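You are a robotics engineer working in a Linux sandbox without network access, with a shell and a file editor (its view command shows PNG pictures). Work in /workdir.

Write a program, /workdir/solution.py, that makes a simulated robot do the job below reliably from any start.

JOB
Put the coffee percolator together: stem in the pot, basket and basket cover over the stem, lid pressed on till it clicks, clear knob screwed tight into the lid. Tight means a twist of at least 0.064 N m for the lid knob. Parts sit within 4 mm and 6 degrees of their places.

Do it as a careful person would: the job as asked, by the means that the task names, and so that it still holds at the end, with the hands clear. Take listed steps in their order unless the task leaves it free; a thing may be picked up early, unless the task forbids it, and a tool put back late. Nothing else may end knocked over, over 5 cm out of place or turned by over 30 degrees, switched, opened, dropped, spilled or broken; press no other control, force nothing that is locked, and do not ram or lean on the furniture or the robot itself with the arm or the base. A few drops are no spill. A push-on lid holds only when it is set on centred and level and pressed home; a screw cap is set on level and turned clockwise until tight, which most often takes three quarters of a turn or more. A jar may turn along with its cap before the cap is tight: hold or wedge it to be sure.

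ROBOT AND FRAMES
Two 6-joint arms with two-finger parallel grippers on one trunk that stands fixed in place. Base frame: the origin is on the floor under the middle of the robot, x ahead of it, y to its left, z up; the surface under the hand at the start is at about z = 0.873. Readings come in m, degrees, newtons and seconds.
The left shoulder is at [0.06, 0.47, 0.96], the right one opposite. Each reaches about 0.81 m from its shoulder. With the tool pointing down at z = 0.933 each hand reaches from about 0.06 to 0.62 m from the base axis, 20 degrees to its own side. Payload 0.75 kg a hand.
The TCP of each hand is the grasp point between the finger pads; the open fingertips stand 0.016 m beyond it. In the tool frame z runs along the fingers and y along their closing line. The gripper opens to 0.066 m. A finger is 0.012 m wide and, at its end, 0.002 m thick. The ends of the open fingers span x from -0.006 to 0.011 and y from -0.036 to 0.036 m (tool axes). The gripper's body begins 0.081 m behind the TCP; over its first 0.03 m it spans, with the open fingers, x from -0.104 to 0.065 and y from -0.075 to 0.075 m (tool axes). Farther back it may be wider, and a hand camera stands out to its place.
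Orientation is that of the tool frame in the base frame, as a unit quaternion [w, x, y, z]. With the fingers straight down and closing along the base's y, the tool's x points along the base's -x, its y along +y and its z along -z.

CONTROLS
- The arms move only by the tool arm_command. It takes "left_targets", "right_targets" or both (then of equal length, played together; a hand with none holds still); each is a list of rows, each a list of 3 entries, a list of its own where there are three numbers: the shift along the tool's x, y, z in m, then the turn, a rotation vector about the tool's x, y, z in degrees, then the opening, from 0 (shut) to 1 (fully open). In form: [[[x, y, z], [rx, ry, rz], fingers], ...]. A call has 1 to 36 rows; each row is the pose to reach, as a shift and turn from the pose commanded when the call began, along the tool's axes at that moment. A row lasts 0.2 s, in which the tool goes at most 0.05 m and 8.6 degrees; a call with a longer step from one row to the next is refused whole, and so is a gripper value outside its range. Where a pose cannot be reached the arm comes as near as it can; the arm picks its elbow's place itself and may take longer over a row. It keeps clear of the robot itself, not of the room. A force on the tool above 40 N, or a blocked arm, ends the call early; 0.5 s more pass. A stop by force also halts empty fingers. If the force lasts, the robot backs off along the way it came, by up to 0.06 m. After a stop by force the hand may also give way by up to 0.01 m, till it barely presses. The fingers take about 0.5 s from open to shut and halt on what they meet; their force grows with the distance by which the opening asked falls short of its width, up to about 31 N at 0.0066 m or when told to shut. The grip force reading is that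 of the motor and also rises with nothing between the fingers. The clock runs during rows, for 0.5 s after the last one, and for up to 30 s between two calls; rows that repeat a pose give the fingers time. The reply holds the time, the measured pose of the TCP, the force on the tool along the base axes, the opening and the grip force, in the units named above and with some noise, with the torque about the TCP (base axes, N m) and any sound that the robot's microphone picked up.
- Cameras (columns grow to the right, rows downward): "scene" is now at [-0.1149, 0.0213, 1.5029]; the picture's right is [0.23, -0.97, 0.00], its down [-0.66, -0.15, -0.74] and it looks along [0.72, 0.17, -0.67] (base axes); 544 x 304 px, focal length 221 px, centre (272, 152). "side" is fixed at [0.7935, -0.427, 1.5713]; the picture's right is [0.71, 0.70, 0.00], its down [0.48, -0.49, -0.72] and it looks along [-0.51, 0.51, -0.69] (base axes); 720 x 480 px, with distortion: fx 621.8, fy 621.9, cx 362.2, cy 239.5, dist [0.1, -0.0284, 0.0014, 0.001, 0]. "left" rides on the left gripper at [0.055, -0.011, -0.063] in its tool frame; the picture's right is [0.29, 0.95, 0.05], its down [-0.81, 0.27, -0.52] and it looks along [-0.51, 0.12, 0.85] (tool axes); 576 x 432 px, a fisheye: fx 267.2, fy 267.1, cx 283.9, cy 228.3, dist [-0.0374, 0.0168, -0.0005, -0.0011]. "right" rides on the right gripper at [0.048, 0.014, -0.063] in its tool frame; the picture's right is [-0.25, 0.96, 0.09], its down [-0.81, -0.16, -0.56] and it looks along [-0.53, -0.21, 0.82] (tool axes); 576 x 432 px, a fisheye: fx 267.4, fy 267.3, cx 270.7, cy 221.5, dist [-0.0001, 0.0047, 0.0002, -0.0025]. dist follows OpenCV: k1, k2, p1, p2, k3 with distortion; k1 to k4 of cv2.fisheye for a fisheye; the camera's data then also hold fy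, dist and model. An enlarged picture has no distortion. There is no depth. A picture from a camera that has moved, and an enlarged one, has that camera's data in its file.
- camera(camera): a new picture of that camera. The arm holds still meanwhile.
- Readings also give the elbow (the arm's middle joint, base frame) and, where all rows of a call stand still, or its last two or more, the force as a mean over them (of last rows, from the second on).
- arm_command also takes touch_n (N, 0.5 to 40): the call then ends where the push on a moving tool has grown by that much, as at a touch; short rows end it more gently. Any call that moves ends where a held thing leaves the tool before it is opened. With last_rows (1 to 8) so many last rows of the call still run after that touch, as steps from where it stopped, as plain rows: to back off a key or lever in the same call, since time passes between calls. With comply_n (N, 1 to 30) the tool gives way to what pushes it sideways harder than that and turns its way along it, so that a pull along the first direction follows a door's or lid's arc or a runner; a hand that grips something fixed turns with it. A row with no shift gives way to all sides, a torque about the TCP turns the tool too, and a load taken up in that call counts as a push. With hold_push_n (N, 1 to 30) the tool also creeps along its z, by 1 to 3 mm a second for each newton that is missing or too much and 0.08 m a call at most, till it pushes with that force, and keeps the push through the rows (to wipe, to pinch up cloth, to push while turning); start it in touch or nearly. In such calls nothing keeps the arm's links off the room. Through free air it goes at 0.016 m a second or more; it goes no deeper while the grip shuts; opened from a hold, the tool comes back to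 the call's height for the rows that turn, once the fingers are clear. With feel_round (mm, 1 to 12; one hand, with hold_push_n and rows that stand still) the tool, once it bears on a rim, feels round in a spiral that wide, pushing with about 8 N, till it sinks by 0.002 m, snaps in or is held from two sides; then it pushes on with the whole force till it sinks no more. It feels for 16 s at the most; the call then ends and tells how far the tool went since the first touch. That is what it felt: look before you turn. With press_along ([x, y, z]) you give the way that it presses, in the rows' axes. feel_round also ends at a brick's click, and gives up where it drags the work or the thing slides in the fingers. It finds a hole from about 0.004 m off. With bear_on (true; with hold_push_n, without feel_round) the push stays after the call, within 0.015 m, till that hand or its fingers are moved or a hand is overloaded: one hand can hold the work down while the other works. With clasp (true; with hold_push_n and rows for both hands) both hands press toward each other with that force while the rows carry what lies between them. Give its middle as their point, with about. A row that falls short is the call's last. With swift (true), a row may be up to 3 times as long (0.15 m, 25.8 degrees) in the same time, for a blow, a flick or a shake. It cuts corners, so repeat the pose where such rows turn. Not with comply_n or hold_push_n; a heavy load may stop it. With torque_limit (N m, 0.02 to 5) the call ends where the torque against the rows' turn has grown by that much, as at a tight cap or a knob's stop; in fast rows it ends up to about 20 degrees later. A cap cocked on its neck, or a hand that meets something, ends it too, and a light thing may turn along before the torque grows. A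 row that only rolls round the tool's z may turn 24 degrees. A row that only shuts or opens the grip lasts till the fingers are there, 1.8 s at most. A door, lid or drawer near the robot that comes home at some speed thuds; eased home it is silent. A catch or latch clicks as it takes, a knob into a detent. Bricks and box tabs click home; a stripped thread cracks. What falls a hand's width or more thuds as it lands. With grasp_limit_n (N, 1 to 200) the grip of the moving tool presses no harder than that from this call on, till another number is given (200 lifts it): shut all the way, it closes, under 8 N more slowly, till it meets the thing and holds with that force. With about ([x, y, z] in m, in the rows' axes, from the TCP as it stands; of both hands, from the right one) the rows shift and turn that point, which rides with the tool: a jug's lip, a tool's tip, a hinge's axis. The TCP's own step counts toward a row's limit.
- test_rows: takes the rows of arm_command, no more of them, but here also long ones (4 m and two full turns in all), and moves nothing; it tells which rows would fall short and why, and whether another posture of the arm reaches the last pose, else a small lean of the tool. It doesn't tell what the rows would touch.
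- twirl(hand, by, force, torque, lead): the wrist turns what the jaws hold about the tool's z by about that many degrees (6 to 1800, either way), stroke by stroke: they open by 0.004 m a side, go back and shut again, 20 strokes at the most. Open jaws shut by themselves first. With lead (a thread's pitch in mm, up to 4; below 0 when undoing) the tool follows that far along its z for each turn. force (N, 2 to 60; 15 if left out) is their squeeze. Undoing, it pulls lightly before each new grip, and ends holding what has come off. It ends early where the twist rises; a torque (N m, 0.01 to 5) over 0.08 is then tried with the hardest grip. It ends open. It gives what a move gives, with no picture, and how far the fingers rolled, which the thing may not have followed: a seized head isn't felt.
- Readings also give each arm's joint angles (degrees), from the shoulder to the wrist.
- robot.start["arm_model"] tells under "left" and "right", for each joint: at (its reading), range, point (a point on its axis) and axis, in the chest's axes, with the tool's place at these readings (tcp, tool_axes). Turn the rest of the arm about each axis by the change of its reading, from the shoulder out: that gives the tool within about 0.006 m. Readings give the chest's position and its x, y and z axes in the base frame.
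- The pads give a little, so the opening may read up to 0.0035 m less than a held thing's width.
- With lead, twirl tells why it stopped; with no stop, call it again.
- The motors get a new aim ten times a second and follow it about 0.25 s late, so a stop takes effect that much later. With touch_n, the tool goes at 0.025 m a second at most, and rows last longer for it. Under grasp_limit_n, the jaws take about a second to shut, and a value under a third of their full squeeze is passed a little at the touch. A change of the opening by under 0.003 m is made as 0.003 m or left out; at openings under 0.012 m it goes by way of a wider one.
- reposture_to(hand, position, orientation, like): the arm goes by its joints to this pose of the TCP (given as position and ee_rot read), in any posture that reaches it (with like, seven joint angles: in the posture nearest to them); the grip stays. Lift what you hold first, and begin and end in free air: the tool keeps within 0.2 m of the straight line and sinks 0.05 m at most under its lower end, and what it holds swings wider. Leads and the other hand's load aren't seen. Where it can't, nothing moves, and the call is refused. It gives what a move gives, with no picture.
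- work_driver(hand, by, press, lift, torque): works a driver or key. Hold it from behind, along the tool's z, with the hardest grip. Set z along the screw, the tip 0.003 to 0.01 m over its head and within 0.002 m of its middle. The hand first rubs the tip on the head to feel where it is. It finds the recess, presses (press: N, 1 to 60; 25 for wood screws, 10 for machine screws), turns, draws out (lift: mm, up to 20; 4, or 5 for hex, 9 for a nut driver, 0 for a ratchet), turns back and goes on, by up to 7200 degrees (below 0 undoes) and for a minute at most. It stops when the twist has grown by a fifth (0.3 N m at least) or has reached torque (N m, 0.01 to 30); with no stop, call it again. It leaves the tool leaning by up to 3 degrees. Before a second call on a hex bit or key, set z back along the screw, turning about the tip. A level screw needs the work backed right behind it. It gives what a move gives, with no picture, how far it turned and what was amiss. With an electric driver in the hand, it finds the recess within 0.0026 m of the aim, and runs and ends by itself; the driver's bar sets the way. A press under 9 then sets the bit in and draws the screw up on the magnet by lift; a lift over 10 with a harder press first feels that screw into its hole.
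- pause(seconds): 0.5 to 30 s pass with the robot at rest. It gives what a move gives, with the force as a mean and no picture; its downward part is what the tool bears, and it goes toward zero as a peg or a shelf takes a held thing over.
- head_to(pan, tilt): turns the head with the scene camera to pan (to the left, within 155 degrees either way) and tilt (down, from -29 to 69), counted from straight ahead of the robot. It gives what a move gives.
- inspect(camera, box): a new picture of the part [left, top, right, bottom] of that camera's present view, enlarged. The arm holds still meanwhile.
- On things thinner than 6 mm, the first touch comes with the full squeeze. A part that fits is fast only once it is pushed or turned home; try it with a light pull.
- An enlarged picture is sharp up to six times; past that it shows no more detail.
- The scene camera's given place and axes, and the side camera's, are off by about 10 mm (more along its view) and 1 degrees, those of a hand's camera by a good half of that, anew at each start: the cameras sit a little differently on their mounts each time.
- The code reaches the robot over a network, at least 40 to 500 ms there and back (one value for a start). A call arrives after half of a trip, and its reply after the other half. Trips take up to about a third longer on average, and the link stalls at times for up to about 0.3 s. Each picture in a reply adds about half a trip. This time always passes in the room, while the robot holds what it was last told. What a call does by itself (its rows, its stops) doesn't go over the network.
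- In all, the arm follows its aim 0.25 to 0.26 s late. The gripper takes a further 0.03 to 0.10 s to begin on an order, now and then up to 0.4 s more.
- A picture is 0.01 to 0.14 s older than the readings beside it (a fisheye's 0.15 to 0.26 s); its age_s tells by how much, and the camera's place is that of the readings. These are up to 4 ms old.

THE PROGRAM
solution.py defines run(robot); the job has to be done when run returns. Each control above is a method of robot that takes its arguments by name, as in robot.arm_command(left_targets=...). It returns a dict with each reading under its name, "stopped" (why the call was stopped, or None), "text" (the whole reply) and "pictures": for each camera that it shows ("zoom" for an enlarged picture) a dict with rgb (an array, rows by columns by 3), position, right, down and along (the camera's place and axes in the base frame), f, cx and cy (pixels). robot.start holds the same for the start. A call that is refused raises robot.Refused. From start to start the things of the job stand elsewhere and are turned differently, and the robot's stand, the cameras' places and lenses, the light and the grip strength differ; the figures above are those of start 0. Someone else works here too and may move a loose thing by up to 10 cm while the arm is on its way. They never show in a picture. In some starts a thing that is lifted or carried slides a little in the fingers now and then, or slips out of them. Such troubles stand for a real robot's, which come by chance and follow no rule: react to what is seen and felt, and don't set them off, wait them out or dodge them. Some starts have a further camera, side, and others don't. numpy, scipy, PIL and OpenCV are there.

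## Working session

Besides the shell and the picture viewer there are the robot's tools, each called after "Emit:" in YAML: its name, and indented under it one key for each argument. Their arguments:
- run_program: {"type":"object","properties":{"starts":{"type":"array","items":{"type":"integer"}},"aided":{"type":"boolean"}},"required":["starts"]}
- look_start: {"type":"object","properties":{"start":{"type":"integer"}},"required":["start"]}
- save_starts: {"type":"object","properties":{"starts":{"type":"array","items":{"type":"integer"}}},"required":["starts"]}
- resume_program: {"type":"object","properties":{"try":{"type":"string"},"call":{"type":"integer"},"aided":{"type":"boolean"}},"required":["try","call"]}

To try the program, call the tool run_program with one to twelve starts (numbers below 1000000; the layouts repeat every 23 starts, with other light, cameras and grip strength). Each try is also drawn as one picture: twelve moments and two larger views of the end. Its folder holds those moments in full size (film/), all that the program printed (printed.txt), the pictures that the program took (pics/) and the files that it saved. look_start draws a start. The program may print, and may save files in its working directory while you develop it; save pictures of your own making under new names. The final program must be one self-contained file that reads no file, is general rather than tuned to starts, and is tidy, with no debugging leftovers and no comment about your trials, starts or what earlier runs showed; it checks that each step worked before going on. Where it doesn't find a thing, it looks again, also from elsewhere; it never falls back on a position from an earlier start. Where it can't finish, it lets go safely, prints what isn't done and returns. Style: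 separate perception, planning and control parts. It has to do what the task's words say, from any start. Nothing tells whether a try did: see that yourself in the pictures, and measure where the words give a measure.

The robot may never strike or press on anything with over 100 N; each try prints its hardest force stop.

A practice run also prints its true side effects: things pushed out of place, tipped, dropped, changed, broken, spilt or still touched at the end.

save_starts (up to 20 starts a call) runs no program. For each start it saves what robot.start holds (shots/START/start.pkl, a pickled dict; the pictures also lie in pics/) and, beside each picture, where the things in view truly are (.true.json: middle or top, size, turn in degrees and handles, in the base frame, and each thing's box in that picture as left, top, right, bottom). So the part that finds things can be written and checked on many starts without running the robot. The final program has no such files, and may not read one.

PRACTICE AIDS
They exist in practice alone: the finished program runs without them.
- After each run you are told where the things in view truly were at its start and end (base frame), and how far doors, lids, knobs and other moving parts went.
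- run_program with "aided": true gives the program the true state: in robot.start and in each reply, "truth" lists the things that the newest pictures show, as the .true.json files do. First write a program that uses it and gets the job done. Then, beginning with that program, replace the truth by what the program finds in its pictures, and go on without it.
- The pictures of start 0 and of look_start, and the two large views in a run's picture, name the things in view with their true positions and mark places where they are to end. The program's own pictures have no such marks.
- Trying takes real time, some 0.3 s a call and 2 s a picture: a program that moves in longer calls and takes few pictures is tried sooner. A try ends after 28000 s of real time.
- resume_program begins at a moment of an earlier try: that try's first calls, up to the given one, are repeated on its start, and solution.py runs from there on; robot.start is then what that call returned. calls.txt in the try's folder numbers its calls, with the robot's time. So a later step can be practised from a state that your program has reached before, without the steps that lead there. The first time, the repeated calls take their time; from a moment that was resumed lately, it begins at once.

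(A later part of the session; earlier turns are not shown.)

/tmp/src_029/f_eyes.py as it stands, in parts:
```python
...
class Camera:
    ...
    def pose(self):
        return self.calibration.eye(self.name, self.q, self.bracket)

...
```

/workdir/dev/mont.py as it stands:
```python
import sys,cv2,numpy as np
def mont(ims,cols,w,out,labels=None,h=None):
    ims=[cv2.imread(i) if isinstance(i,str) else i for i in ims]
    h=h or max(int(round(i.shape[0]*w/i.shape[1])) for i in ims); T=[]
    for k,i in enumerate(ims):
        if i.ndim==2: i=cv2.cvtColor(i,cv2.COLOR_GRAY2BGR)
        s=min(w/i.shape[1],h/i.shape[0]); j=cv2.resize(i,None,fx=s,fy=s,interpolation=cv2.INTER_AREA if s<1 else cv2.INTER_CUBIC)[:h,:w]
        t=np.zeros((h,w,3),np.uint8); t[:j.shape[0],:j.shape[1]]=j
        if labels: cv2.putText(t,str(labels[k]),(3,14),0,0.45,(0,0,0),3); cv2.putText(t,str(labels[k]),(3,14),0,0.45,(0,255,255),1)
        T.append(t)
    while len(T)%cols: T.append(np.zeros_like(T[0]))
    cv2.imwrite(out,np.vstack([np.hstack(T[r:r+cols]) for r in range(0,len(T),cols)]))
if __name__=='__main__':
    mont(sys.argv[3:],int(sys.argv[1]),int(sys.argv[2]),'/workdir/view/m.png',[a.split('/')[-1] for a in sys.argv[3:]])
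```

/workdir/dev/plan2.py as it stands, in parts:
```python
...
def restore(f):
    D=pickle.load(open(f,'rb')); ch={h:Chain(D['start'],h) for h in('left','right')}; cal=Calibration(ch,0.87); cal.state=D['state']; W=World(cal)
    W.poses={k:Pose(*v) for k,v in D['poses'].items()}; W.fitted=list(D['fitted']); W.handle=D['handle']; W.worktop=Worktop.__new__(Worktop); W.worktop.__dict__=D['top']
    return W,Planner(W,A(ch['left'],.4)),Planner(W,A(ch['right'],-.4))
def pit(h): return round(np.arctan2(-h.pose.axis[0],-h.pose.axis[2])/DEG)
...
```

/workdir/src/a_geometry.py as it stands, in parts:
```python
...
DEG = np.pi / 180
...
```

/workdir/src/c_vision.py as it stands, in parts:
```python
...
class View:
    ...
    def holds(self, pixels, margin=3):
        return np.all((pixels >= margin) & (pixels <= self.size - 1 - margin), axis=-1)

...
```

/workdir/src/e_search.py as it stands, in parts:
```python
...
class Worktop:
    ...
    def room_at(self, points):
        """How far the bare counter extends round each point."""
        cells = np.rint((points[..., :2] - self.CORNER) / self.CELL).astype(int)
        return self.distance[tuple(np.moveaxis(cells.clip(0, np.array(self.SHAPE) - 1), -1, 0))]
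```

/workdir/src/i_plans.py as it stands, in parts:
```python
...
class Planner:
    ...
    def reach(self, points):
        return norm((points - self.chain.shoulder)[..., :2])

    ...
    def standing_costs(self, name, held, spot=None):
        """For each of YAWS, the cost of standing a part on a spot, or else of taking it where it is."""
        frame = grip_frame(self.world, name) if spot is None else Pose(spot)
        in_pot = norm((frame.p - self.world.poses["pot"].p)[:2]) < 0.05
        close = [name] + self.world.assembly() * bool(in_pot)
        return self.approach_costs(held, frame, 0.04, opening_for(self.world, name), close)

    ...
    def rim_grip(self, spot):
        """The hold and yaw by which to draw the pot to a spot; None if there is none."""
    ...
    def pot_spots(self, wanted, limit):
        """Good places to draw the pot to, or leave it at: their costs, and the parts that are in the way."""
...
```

Emit:
run_program:
  starts: [97,104,105,28,39,40,42,44,45,32]

```text
start 97: the program ran to its end; ended at 3737 s after 1859 calls; force stops 0; side effects: none; picture: runs/030_start97/film.png
truly, at the start (base frame, m): percolator pot middle [0.528, 0.037, 0.933], turned -106.0 degrees; percolator stem middle [0.436, 0.288, 0.937], turned -75.0 degrees; percolator basket middle [0.52, 0.209, 0.889], turned -7.0 degrees; basket cover middle [0.413, 0.187, 0.877], turned -100.0 degrees; percolator lid middle [0.46, -0.127, 0.883], turned -49.0 degrees; lid knob middle [0.69, 0.124, 0.881], turned 13.0 degrees; tea strainer middle [0.364, -0.144, 0.731], turned -87.0 degrees; wooden spoon middle [0.369, 0.157, 0.714], turned -95.0 degrees; utensil drawer middle [0.444, 0.03, 0.738], slid to 0.0545 (shut 0.0, open 0.36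); tea bag middle [0.616, -0.164, 0.871]; tea bag middle [0.606, -0.228, 0.871]; enamel mug middle [0.573, -0.333, 0.905], turned 177.0 degrees
truly, at the end (base frame, m): percolator pot middle [0.625, 0.013, 0.933], turned -101.0 degrees; percolator stem middle [0.445, 0.288, 0.937], turned -86.0 degrees; percolator basket middle [0.52, 0.209, 0.889], turned -7.0 degrees; basket cover middle [0.413, 0.187, 0.877], turned -100.0 degrees; percolator lid middle [0.46, -0.127, 0.883], turned -49.0 degrees; lid knob middle [0.69, 0.124, 0.881], turned 13.0 degrees; enamel mug middle [0.573, -0.333, 0.905], turned 177.0 degrees; enamel mug middle [0.604, -0.519, 0.905], turned -95.0 degrees
truly, parts that move: utensil drawer slides from 0 (shut) to 360 (open) mm: 54.5 at the start, 54.5 to 54.5 on the way, 54.5 at the end; dial turns from 0 (shut) to 355 (open) degrees: 0 at the start, 0 to 0 on the way, 0 at the end
Not done: the stem is not fitted; the basket is not fitted; the cover is not fitted; the lid is not fitted; the knob is not fitted; the knob is not screwed tight; the pot is not where it was expected

start 104: the program ran to its end; ended at 602 s after 322 calls; force stops 0; side effects: none; picture: runs/030_start104/film.png
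truly, at the start (base frame, m): percolator pot middle [0.507, 0.025, 0.933], turned 138.0 degrees; percolator stem middle [0.313, 0.249, 0.937], turned -12.0 degrees; percolator basket middle [0.375, -0.201, 0.887], turned 11.0 degrees; basket cover middle [0.326, 0.03, 0.875], turned 18.0 degrees; percolator lid middle [0.429, 0.235, 0.881], turned -11.0 degrees; lid knob middle [0.519, -0.09, 0.879], turned 26.0 degrees; dial middle [0.553, 0.215, 0.913], turned to 0.0 degrees (shut 0.0, open 355.0); kitchen timer middle [0.553, 0.215, 0.882], turned -102.0 degrees; tea bag middle [0.581, -0.182, 0.868]; utensil drawer middle [0.434, -0.016, 0.735], slid to 0.0 (shut 0.0, open 0.36); tea bag middle [0.581, -0.247, 0.868]
truly, at the end (base frame, m): percolator pot middle [0.331, 0.135, 0.933], turned 114.0 degrees; percolator stem middle [0.337, 0.123, 0.941], turned -44.0 degrees; percolator basket middle [0.336, 0.123, 0.956], turned 15.0 degrees; basket cover middle [0.336, 0.123, 0.984], turned 1.0 degrees; percolator lid middle [0.336, 0.124, 1.01], turned -61.0 degrees; lid knob middle [0.336, 0.124, 1.035], turned 88.0 degrees; enamel mug middle [0.566, -0.392, 0.905], turned 169.0 degrees; dial middle [0.553, 0.215, 0.913], turned to 0.0 degrees (shut 0.0, open 355.0); kitchen timer middle [0.553, 0.215, 0.882], turned -102.0 degrees; tea bag middle [0.581, -0.247, 0.868]
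truly, parts that move: dial turns from 0 (shut) to 355 (open) degrees: 0 at the start, 0 to 0 on the way, 0 at the end; utensil drawer slides from 0 (shut) to 360 (open) mm: 0 at the start, 0 to 0 on the way, 0 at the end

start 105: the program ran to its end; ended at 452 s after 232 calls; force stops 0; side effects: none; picture: runs/030_start105/film.png
truly, at the start (base frame, m): percolator pot middle [0.496, -0.05, 0.939], turned -75.0 degrees; percolator stem middle [0.363, 0.243, 0.943], turned 66.0 degrees; percolator basket middle [0.33, -0.113, 0.893], turned 173.0 degrees; basket cover middle [0.36, 0.081, 0.88], turned -65.0 degrees; percolator lid middle [0.474, 0.282, 0.887], turned 101.0 degrees; lid knob middle [0.447, 0.177, 0.885], turned -39.0 degrees; tea bag middle [0.575, -0.168, 0.873]; tea bag middle [0.568, -0.232, 0.873]; utensil drawer middle [0.444, 0.012, 0.74], slid to 0.0 (shut 0.0, open 0.36); dial middle [0.65, 0.197, 0.918], turned to 0.0 degrees (shut 0.0, open 355.0)
truly, at the end (base frame, m): percolator pot middle [0.333, 0.077, 0.939], turned -110.0 degrees; percolator stem middle [0.337, 0.091, 0.947], turned 3.0 degrees; percolator basket middle [0.336, 0.091, 0.962], turned 160.0 degrees; basket cover middle [0.336, 0.091, 0.991], turned -118.0 degrees; percolator lid middle [0.337, 0.09, 1.018], turned 36.0 degrees; lid knob middle [0.337, 0.09, 1.043], turned 123.0 degrees; enamel mug middle [0.578, -0.341, 0.911], turned -150.0 degrees; enamel mug middle [0.601, -0.479, 0.911], turned -133.0 degrees; tea bag middle [0.568, -0.232, 0.873]
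truly, parts that move: utensil drawer slides from 0 (shut) to 360 (open) mm: 0 at the start, 0 to 0 on the way, 0 at the end; dial turns from 0 (shut) to 355 (open) degrees: 0 at the start, 0 to 0 on the way, 0 at the end

start 28: the program ran to its end; ended at 599 s after 294 calls; force stops 0; side effects: perc pot hangs over the edge; picture: runs/030_start28/film.png
truly, at the start (base frame, m): percolator pot middle [0.528, 0.037, 0.933], turned -106.0 degrees; percolator stem middle [0.436, 0.288, 0.937], turned -75.0 degrees; percolator basket middle [0.52, 0.21, 0.889], turned -7.0 degrees; basket cover middle [0.413, 0.187, 0.877], turned -100.0 degrees; percolator lid middle [0.46, -0.127, 0.883], turned -49.0 degrees; lid knob middle [0.69, 0.124, 0.881], turned 13.0 degrees; tea strainer middle [0.364, -0.144, 0.731], turned -87.0 degrees; wooden spoon middle [0.369, 0.157, 0.714], turned -95.0 degrees; tea bag middle [0.616, -0.164, 0.871]; utensil drawer middle [0.444, 0.03, 0.738], slid to 0.0545 (shut 0.0, open 0.36); tea bag middle [0.606, -0.228, 0.871]
truly, at the end (base frame, m): percolator pot middle [0.387, 0.177, 0.933], turned -154.0 degrees; percolator stem middle [0.399, 0.182, 0.94], turned -147.0 degrees; percolator basket middle [0.399, 0.182, 0.954], turned -56.0 degrees; basket cover middle [0.399, 0.182, 0.981], turned -157.0 degrees; percolator lid middle [0.398, 0.183, 1.007], turned -75.0 degrees; lid knob middle [0.398, 0.183, 1.03], turned 24.0 degrees; enamel mug middle [0.573, -0.333, 0.905], turned 177.0 degrees; enamel mug middle [0.605, -0.518, 0.905], turned -95.0 degrees
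truly, parts that move: utensil drawer slides from 0 (shut) to 360 (open) mm: 54.5 at the start, 54.5 to 54.5 on the way, 54.5 at the end; dial turns from 0 (shut) to 355 (open) degrees: 0 at the start, 0 to 0 on the way, 0 at the end

start 39: the program ran to its end; ended at 447 s after 235 calls; force stops 0; side effects: none; picture: runs/030_start39/film.png
truly, at the start (base frame, m): percolator pot middle [0.54, 0.197, 0.928], turned -9.0 degrees; percolator stem middle [0.361, 0.329, 0.932], turned -126.0 degrees; percolator basket middle [0.457, 0.056, 0.884], turned -43.0 degrees; basket cover middle [0.363, 0.191, 0.871], turned 138.0 degrees; percolator lid middle [0.492, 0.316, 0.878], turned 109.0 degrees; lid knob middle [0.585, 0.029, 0.876], turned -131.0 degrees; dial middle [0.618, 0.382, 0.909], turned to 0.0 degrees (shut 0.0, open 355.0)
truly, at the end (base frame, m): percolator pot middle [0.422, 0.187, 0.928], turned -29.0 degrees; percolator stem middle [0.412, 0.192, 0.936], turned 113.0 degrees; percolator basket middle [0.412, 0.193, 0.95], turned -76.0 degrees; basket cover middle [0.412, 0.193, 0.978], turned 128.0 degrees; percolator lid middle [0.411, 0.193, 1.004], turned 66.0 degrees; lid knob middle [0.411, 0.193, 1.028], turned 112.0 degrees; dial middle [0.618, 0.382, 0.909], turned to 0.0 degrees (shut 0.0, open 355.0); kitchen timer middle [0.618, 0.382, 0.879], turned -76.0 degrees
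truly, parts that move: dial turns from 0 (shut) to 355 (open) degrees: 0 at the start, 0 to 0 on the way, 0 at the end; utensil drawer slides from 0 (shut) to 360 (open) mm: 66.1 at the start, 66.1 to 66.1 on the way, 66.1 at the end

start 40: the program ran to its end; ended at 461 s after 227 calls; force stops 0; side effects: none; picture: runs/030_start40/film.png
truly, at the start (base frame, m): percolator pot middle [0.465, 0.137, 0.94], turned -56.0 degrees; percolator stem middle [0.273, 0.356, 0.944], turned 99.0 degrees; percolator basket middle [0.465, 0.377, 0.893], turned 106.0 degrees; basket cover middle [0.334, 0.138, 0.88], turned -85.0 degrees; percolator lid middle [0.453, -0.095, 0.887], turned -117.0 degrees; lid knob middle [0.364, 0.033, 0.885], turned -130.0 degrees; dial middle [0.591, 0.406, 0.918], turned to 0.0 degrees (shut 0.0, open 355.0); kitchen timer middle [0.591, 0.406, 0.887], turned -34.0 degrees; utensil drawer middle [0.452, 0.146, 0.74], slid to 0.0 (shut 0.0, open 0.36); pepper shaker middle [0.639, 0.457, 0.912], turned -75.0 degrees
truly, at the end (base frame, m): percolator pot middle [0.408, 0.185, 0.94], turned -88.0 degrees; percolator stem middle [0.409, 0.198, 0.948], turned 121.0 degrees; percolator basket middle [0.408, 0.198, 0.963], turned -9.0 degrees; basket cover middle [0.408, 0.198, 0.991], turned -109.0 degrees; percolator lid middle [0.408, 0.198, 1.019], turned -130.0 degrees; lid knob middle [0.408, 0.198, 1.044], turned 112.0 degrees; dial middle [0.591, 0.406, 0.918], turned to 0.0 degrees (shut 0.0, open 355.0); kitchen timer middle [0.591, 0.406, 0.887], turned -34.0 degrees; pepper shaker middle [0.639, 0.457, 0.912], turned -75.0 degrees; dish brush middle [0.586, 0.502, 0.89], turned 15.0 degrees
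truly, parts that move: dial turns from 0 (shut) to 355 (open) degrees: 0 at the start, 0 to 0 on the way, 0 at the end; utensil drawer slides from 0 (shut) to 360 (open) mm: 0 at the start, 0 to 0 on the way, 0 at the end

start 42: the program ran to its end; ended at 2998 s after 1743 calls; force stops 0; side effects: none; picture: runs/030_start42/film.png
truly, at the start (base frame, m): percolator pot middle [0.575, 0.068, 0.945], turned -166.0 degrees; percolator stem middle [0.403, 0.252, 0.949], turned -94.0 degrees; percolator basket middle [0.532, 0.216, 0.899], turned 80.0 degrees; basket cover middle [0.392, 0.117, 0.887], turned 70.0 degrees; percolator lid middle [0.505, -0.178, 0.893], turned -126.0 degrees; lid knob middle [0.399, 0.016, 0.891], turned -4.0 degrees; dial middle [0.661, 0.237, 0.925], turned to 0.0 degrees (shut 0.0, open 355.0); wooden spoon middle [0.341, 0.116, 0.724], turned -84.0 degrees; utensil drawer middle [0.438, 0.005, 0.747], slid to 0.0679 (shut 0.0, open 0.36); kitchen timer middle [0.661, 0.237, 0.894], turned -100.0 degrees; tea strainer middle [0.392, -0.181, 0.74], turned -76.0 degrees; turner middle [0.442, 0.113, 0.726], turned -88.0 degrees
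truly, at the end (base frame, m): percolator pot middle [0.655, 0.069, 0.945], turned -165.0 degrees; percolator stem middle [0.391, 0.233, 0.949], turned -101.0 degrees; percolator basket middle [0.532, 0.216, 0.899], turned 80.0 degrees; basket cover middle [0.392, 0.117, 0.887], turned 70.0 degrees; percolator lid middle [0.505, -0.178, 0.893], turned -126.0 degrees; lid knob middle [0.399, 0.016, 0.891], turned -4.0 degrees
truly, parts that move: dial turns from 0 (shut) to 355 (open) degrees: 0 at the start, 0 to 0 on the way, 0 at the end; utensil drawer slides from 0 (shut) to 360 (open) mm: 67.9 at the start, 67.9 to 67.9 on the way, 67.9 at the end
Not done: the stem is not fitted; the basket is not fitted; the cover is not fitted; the lid is not fitted; the knob is not fitted; the knob is not screwed tight; the pot is not where it was expected

start 44: the program ran to its end; ended at 472 s after 248 calls; force stops 0; side effects: none; picture: runs/030_start44/film.png
truly, at the start (base frame, m): percolator pot middle [0.421, 0.043, 0.947], turned 99.0 degrees; percolator stem middle [0.312, 0.018, 0.951], turned -31.0 degrees; percolator basket middle [0.361, -0.139, 0.901], turned 179.0 degrees; basket cover middle [0.328, 0.188, 0.888], turned -93.0 degrees; percolator lid middle [0.457, 0.198, 0.895], turned 35.0 degrees; lid knob middle [0.539, -0.015, 0.893], turned 86.0 degrees; tea bag middle [0.547, -0.199, 0.882]; tea bag middle [0.54, -0.264, 0.882]; utensil drawer middle [0.417, -0.019, 0.749], slid to 0.0 (shut 0.0, open 0.36); dial middle [0.621, 0.183, 0.926], turned to 0.0 degrees (shut 0.0, open 355.0); kitchen timer middle [0.621, 0.183, 0.896], turned -92.0 degrees
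truly, at the end (base frame, m): percolator pot middle [0.338, 0.134, 0.947], turned 76.0 degrees; percolator stem middle [0.335, 0.12, 0.954], turned -33.0 degrees; percolator basket middle [0.335, 0.12, 0.969], turned 167.0 degrees; basket cover middle [0.335, 0.12, 0.997], turned -112.0 degrees; percolator lid middle [0.335, 0.122, 1.024], turned -10.0 degrees; lid knob middle [0.335, 0.122, 1.048], turned -171.0 degrees; enamel mug middle [0.572, -0.511, 0.917], turned -133.0 degrees; tea bag middle [0.54, -0.264, 0.882]; enamel mug middle [0.624, -0.388, 0.917], turned -164.0 degrees; tea bag middle [0.547, -0.199, 0.882]
truly, parts that move: utensil drawer slides from 0 (shut) to 360 (open) mm: 0 at the start, 0 to 0 on the way, 0 at the end; dial turns from 0 (shut) to 355 (open) degrees: 0 at the start, 0 to 0 on the way, 0 at the end

start 45: the program ran to its end; ended at 3321 s after 1807 calls; force stops 0; side effects: none; picture: runs/030_start45/film.png
truly, at the start (base frame, m): percolator pot middle [0.532, -0.007, 0.939], turned 30.0 degrees; percolator stem middle [0.428, 0.218, 0.942], turned -114.0 degrees; percolator basket middle [0.561, 0.216, 0.893], turned 69.0 degrees; basket cover middle [0.407, 0.113, 0.881], turned -17.0 degrees; percolator lid middle [0.439, -0.178, 0.887], turned -24.0 degrees; lid knob middle [0.338, -0.1, 0.885], turned -43.0 degrees; tea bag middle [0.599, -0.231, 0.874]; tea bag middle [0.584, -0.294, 0.874]
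truly, at the end (base frame, m): percolator pot middle [0.569, -0.075, 0.939], turned 29.0 degrees; percolator stem middle [0.45, 0.219, 0.942], turned -116.0 degrees; percolator basket middle [0.561, 0.216, 0.893], turned 69.0 degrees; basket cover middle [0.407, 0.113, 0.881], turned -17.0 degrees; percolator lid middle [0.439, -0.178, 0.887], turned -24.0 degrees; lid knob middle [0.338, -0.1, 0.885], turned -43.0 degrees; enamel mug middle [0.583, -0.543, 0.908], turned -141.0 degrees; tea bag middle [0.584, -0.294, 0.874]; enamel mug middle [0.617, -0.421, 0.908], turned 129.0 degrees
truly, parts that move: dial turns from 0 (shut) to 355 (open) degrees: 0 at the start, 0 to 0 on the way, 0 at the end; utensil drawer slides from 0 (shut) to 360 (open) mm: 0 at the start, 0 to 0 on the way, 0 at the end
Not done: the stem is not fitted; the basket is not fitted; the cover is not fitted; the lid is not fitted; the knob is not fitted; the knob is not screwed tight; the pot is not where it was expected

start 32: the program ran to its end; ended at 450 s after 250 calls; force stops 0; side effects: none; picture: runs/030_start32/film.png
truly, at the start (base frame, m): percolator pot middle [0.517, 0.013, 0.929], turned 13.0 degrees; percolator stem middle [0.408, 0.26, 0.932], turned -48.0 degrees; percolator basket middle [0.371, -0.096, 0.885], turned -57.0 degrees; basket cover middle [0.346, 0.086, 0.873], turned -112.0 degrees; percolator lid middle [0.479, 0.167, 0.88], turned 75.0 degrees; lid knob middle [0.369, -0.006, 0.878], turned -88.0 degrees; dial middle [0.61, 0.226, 0.912], turned to 0.0 degrees (shut 0.0, open 355.0); tea bag middle [0.607, -0.127, 0.867]; kitchen timer middle [0.61, 0.226, 0.881], turned -65.0 degrees; tea bag middle [0.61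, -0.192, 0.867]; utensil drawer middle [0.452, 0.031, 0.734], slid to 0.0 (shut 0.0, open 0.36)
truly, at the end (base frame, m): percolator pot middle [0.343, 0.107, 0.929], turned -19.0 degrees; percolator stem middle [0.332, 0.11, 0.936], turned -50.0 degrees; percolator basket middle [0.332, 0.11, 0.95], turned -69.0 degrees; basket cover middle [0.332, 0.11, 0.976], turned -94.0 degrees; percolator lid middle [0.331, 0.111, 1.002], turned 34.0 degrees; lid knob middle [0.331, 0.111, 1.025], turned 115.0 degrees; dial middle [0.61, 0.226, 0.912], turned to 0.0 degrees (shut 0.0, open 355.0)
truly, parts that move: dial turns from 0 (shut) to 355 (open) degrees: 0 at the start, 0 to 0 on the way, 0 at the end; utensil drawer slides from 0 (shut) to 360 (open) mm: 0 at the start, 0 to 0 on the way, 0 at the end
```

```bash
cd /workdir && for s in 97 42 45; do echo == $s; grep -v settle runs/030_start$s/log.txt | awk '/DRAW_POT|TAKE/{p=1} p' | head -17 | cut -c1-120; done; grep -h "pot sc" runs/030_start{97,42,45}/log.txt | tail -2
```

```text
== 97
[74 222s] DRAW_POT left [396.   52.  867.3]
[74 222s] TAKE left pot -1.0471975511965976
[76 231s]   v28 pot sc 0.18 sh 0.59 lk 0.30 r15 d [26.5 -1.7 -7.2] tilt [1.2 3.9]
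[76 231s] TROUBLE the pot is not where it was expected
[76 231s] RECOVER 
[78 235s] SEEK  pot False
[78 235s] SEEK_IN_POT  pot
[78 235s] FACE left [534.1  50.8 932.7] pot
[81 247s]   v29 find pot left rests 1 lk 1.17 [629.1  27.1 865.9] 1.00
[81 247s] RELOCATE  stem [628.5  27.1 866.4]
[81 247s] TAKE left stem 1.3962634015954636
[83 257s]   v30 stem sc 0.69 sh 1.00 lk 1.22 r15 d [-0.2  0.6 -0.1] tilt [-0.1  0.1]
[87 265s]   took gap 5.9 pitch 0 q [ 24.7  11.8  86.8   2.2  81.5 106.2]
[89 267s]   v31 stem sc 0.70 sh 0.85 lk 1.22 r8 d [-0.8 -0.5  0.1] tilt [ 0. -0.]
[89 267s] SET_DOWN left [444.  292.  867.3]
[91 270s]   v32 stem sc 0.69 sh 0.85 lk 1.20 r8 d [-0.1  0.  -0.2] tilt [ 0.2 -0.1]
[92 274s] LET_GO left
== 42
[38 75s] DRAW_POT left [524.   92.  875.3]
[38 75s] TAKE left pot -0.3490658503988659
[40 88s]   v15 pot sc 0.25 sh 0.57 lk 0.39 r15 d [  9.2   6.4 -11.1] tilt [-0.6  1.5]
[40 88s] TROUBLE the pot is not where it was expected
[40 88s] RECOVER 
[42 92s] SEEK  pot False
[42 92s] SEEK_IN_POT  pot
[42 92s] FACE left [589.5  77.  943. ] pot
[45 104s]   v16 find pot left rests 1 lk 1.36 [667.7  78.  877.1] 1.00
[45 104s] RELOCATE  stem [667.2  77.5 876.5]
[45 104s] TAKE left stem -2.6179938779914944
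[47 114s]   v17 stem sc 0.82 sh 1.00 lk 1.43 r15 d [ 1.  -0.6  0.6] tilt [-0.7 -0.1]
[54 125s]   took gap 6.4 pitch 0 q [  33.     8.5   88.5    0.8   81.7 -116.6]
[56 126s]   v18 stem sc 0.78 sh 0.83 lk 1.33 r8 d [0.5 0.2 0.2] tilt [-0.5 -0.2]
[56 126s] SET_DOWN left [388.  236.  875.3]
[58 129s]   v19 stem sc 0.76 sh 0.83 lk 1.31 r8 d [-0.2  0.   0.3] tilt [0.2 0. ]
[59 131s] LET_GO left
== 45
[43 106s] DRAW_POT left [436.    4.  875.7]
[43 106s] TAKE left pot -0.5235987755982988
[46 124s]   v18 pot sc 0.31 sh 0.50 lk 0.51 r15 d [-6.5 -5.6 20.9] tilt [-0.8  0.2]
[46 124s] TROUBLE the pot is not where it was expected
[46 124s] RECOVER 
[48 129s] SEEK  pot False
[48 129s] SEEK_IN_POT  pot
[48 129s] FACE left [525.7 -10.1 942.6] pot
[51 138s]   v19 find pot left rests 1 lk 1.18 [561.9 -79.6 876. ] 1.00
[51 138s] RELOCATE  stem [561.3 -78.8 875.9]
[51 138s] TAKE left stem -2.792526803190927
[53 150s]   v20 stem sc 0.78 sh 1.00 lk 1.37 r15 d [ 0.2  0.2 -0.2] tilt [-0.6 -0. ]
[57 158s]   took gap 6.3 pitch 0 q [  35.1   18.1   76.5   -1.7   86.7 -125.1]
[59 160s]   v21 stem sc 0.79 sh 0.89 lk 1.36 r8 d [ 0.5  0.8 -0.1] tilt [-0.8  0.2]
[59 160s] SET_DOWN left [452.  220.  875.7]
[61 163s]   v22 stem sc 0.82 sh 0.89 lk 1.39 r8 d [-0.1 -0.1  0.2] tilt [0.4 0.1]
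[62 166s] LET_GO left
[28 69s]   v10 pot sc 0.19 sh 0.98 lk 0.24 r22 d [ -5.3 -28.3 -31.4] tilt [0.2 0.7]
[46 124s]   v18 pot sc 0.31 sh 0.50 lk 0.51 r15 d [-6.5 -5.6 20.9] tilt [-0.8  0.2]
```

```bash
cd /workdir && cat dev/map.py; cd dev; python3 map.py 030_start28 030_start97 030_start42 030_start45 2>&1 | tail -5
```

```text
from plan2 import *
ims=[]
for pat in sys.argv[1:]:
  for f in sorted(glob.glob(f'/workdir/runs/{pat}*/state_survey.pkl')):
    W,L,R=restore(f); T=W.worktop; im=cv2.resize(np.dstack([(T.distance>0)*200+30]*3).astype(np.uint8),None,fx=2,fy=2); px=lambda p:tuple(((p[:2]-T.CORNER)/T.CELL*2)[::-1].astype(int))
    for c in T.clutter: cv2.circle(im,px(c),1+int((c[4]-W.counter)/0.04),(255,120,0),-1)
    for k in W.poses:
        for t in tubes_of(W,k): cv2.circle(im,px(np.array(t)),int(t[3]/T.CELL*2),(0,0,255),1)
    im=im[::-1,::-1].copy(); cv2.putText(im,f.split('/')[-2],(5,15),0,0.5,(0,255,255)); ims.append(im)
mont(ims,min(3,len(ims)),440,'/workdir/view/m.png')
```

```bash
cd /workdir/dev && cat > /tmp/e.py <<'E'
import sys; sys.path.insert(0,'/workdir/dev')
from plan2 import *
for f in ('97/state_c081','42/state_c045','45/state_c051'):
    W,L,R=restore(f'/workdir/runs/030_start{f}.pkl'); foot=W.poses['pot'].p
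    print(f,foot,'handle',W.handle/DEG,'room',W.worktop.room_at(foot))
    for P in (L,R):
        print('  reach %.3f'%P.reach(foot),[(pit(h),int(np.sign(h.pose.p[1])),round(float(c.min()),1)) for _,h in holds(W,'pot') if (c:=P.standing_costs('pot',h)).min()<99])
    print('  ',[(round(float(c),1),s[:2].round(2).tolist(),b,bool(L.rim_grip(s))) for c,s,b in L.pot_spots(.53,.6)][:5])
E
python3 /tmp/e.py
```

```text
97/state_c081 [0.628 0.027 0.866] handle -102.0 room 0.1335132
  reach 0.721 []
  reach 0.755 []
   [(0.7, [0.4, 0.05], [], False), (0.9, [0.44, 0.04], [], False), (0.9, [0.48, 0.06], [], False), (1.2, [0.52, 0.08], [], False), (1.6, [0.43, 0.09], ['cover'], False)]
42/state_c045 [0.667 0.077 0.877] handle -164.0 room 0.1535132
  reach 0.723 []
  reach 0.818 []
   [(1.2, [0.52, 0.09], [], False), (1.6, [0.55, 0.26], ['basket'], False), (1.6, [0.54, 0.22], ['basket'], False), (1.7, [0.53, 0.18], ['basket'], False), (1.9, [0.54, 0.14], ['basket'], False)]
45/state_c051 [ 0.561 -0.079  0.876] handle 29.999999999999996 room 0.12151319
  reach 0.743 []
  reach 0.636 [(-35, 1, 1.5), (-35, -1, 1.5), (-30, 1, 1.8), (-30, -1, 1.7), (-25, 1, 3.1), (-25, -1, 3.1), (25, 1, 3.5), (25, -1, 3.5), (30, 1, 1.5), (30, -1, 1.5), (35, 1, 0.3), (35, -1, 0.4), (40, 1, 0.4), (40, -1, 0.4), (45, 1, 1.6), (45, -1, 1.6)]
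   [(1.5, [0.44, 0.0], [], False), (1.6, [0.41, 0.08], ['cover'], False), (1.6, [0.52, 0.09], [], False), (1.7, [0.4, 0.04], ['cover'], False), (1.8, [0.45, 0.08], ['cover'], False)]
```

View /workdir/view/m.png

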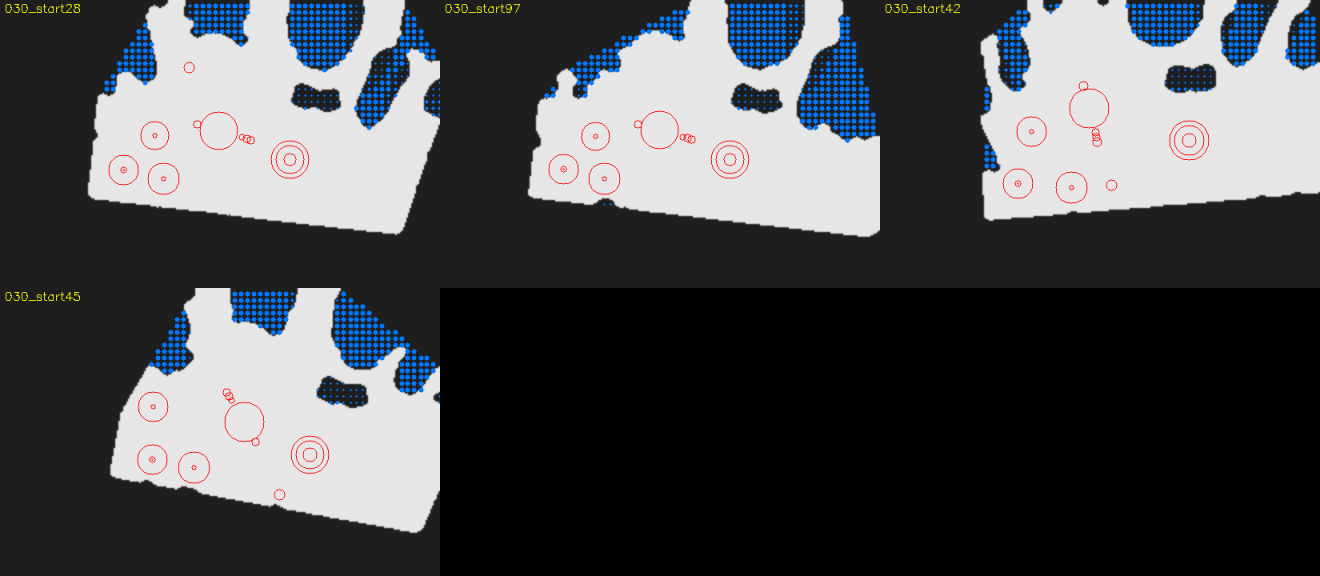

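```bash
cd /workdir && grep -A9 "DRAW_POT" runs/030_start28/log.txt | grep -E "DRAW|took|r20|find" | cut -c1-120; echo; for f in runs/0{27,29,30}*/log.txt; do awk '/TAKE/{t=$5} /took/&&t=="pot"{p=$7} /pot sc.* r20 /&&p!=""{s=$0; sub(/.* d /,"",s); print p, s; p=""}' $f; done | sort -n | sed 's/tilt.*//' | tr -s ' ' | tr '\n' ';'; ls runs/030_start28/film; python3 dev/mont.py 1 900 runs/030_start28/film/11*.png
```

```text
[40 92s] DRAW_POT left [388.   44.  868.1]
[47 114s]   took gap 3.1 pitch 35 q [ 42.   30.8  64.1  14.9  51.8 -21.5]
[53 125s]   v16 pot sc 0.66 sh 0.54 lk 1.20 r20 d [ 2.2  0.  -0.2] tilt [-1.1  0.9]
[124 246s] DRAW_POT left [404.  180.  868.1]
[130 258s]   took gap 4.1 pitch 10 q [52.6 24.9 67.1 -6.7 83.4 64.9]
[136 268s]   v38 pot sc 0.80 sh 0.75 lk 1.29 r20 d [-4.9  4.1  0.2] tilt [-0.1 -0.1]

-25 [-4. 0.5 -0.1] ;-10 [-0.2 -0.1 -0.5] ;5 [-0.9 0.4 -2.4] ;5 [-1.6 -1.9 0.8] ;10 [ 1.1 -0.4 0.1] ;10 [-0.7 -0.2 0.1] ;10 [-1. 0.4 0.5] ;10 [-4.9 4.1 0.2] ;15 [ 0.9 -1.2 0.3] ;15 [-0.4 0.5 0.1] ;15 [-0.7 -0.8 0.1] ;15 [-1.9 0.4 -0.6] ;15 [-2.2 3.5 0.2] ;20 [ 0.7 -1.4 0.3] ;20 [-1.6 -0.4 1.3] ;20 [0. 0.7 0.2] ;20 [0.2 0.3 0.2] ;20 [0.5 0.9 0.3] ;25 [ 0.6 -0.4 -0. ] ;25 [-0.5 2. 1.7] ;25 [-0.7 -0.5 0.1] ;25 [0.1 0.1 0.2] ;25 [0.1 0.2 0.3] ;25 [0.5 0.4 1.1] ;25 [0.6 1.1 1.1] ;30 [ -3.6 -25.7 -0.4] ;30 [-0.1 -0. 1. ] ;35 [ 0.1 -0.3 0.7] ;35 [ 2.2 0. -0.2] ;35 [-0.1 0. 0.3] ;35 [-0.6 2. 0. ] ;35 [-1.9 2. 0.7] ;35 [-2. -0.7 1.5] ;35 [-2.9 -1.2 0.5] ;40 [-0.5 2.2 -0.2] ;40 [-0.7 -1.2 0.9] ;40 [-1.7 1.1 0.4] ;40 [-3.7 -1.1 0.6] ;45 [-1. 3.9 0.6] ;45 [-1. -4.1 0.6] ;45 [-1.5 0.5 0.5] ;00_0s.png
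01_23s.png
02_54s.png
03_92s.png
04_131s.png
05_167s.png
06_199s.png
07_251s.png
08_323s.png
09_400s.png
10_502s.png
11_599s.png
```

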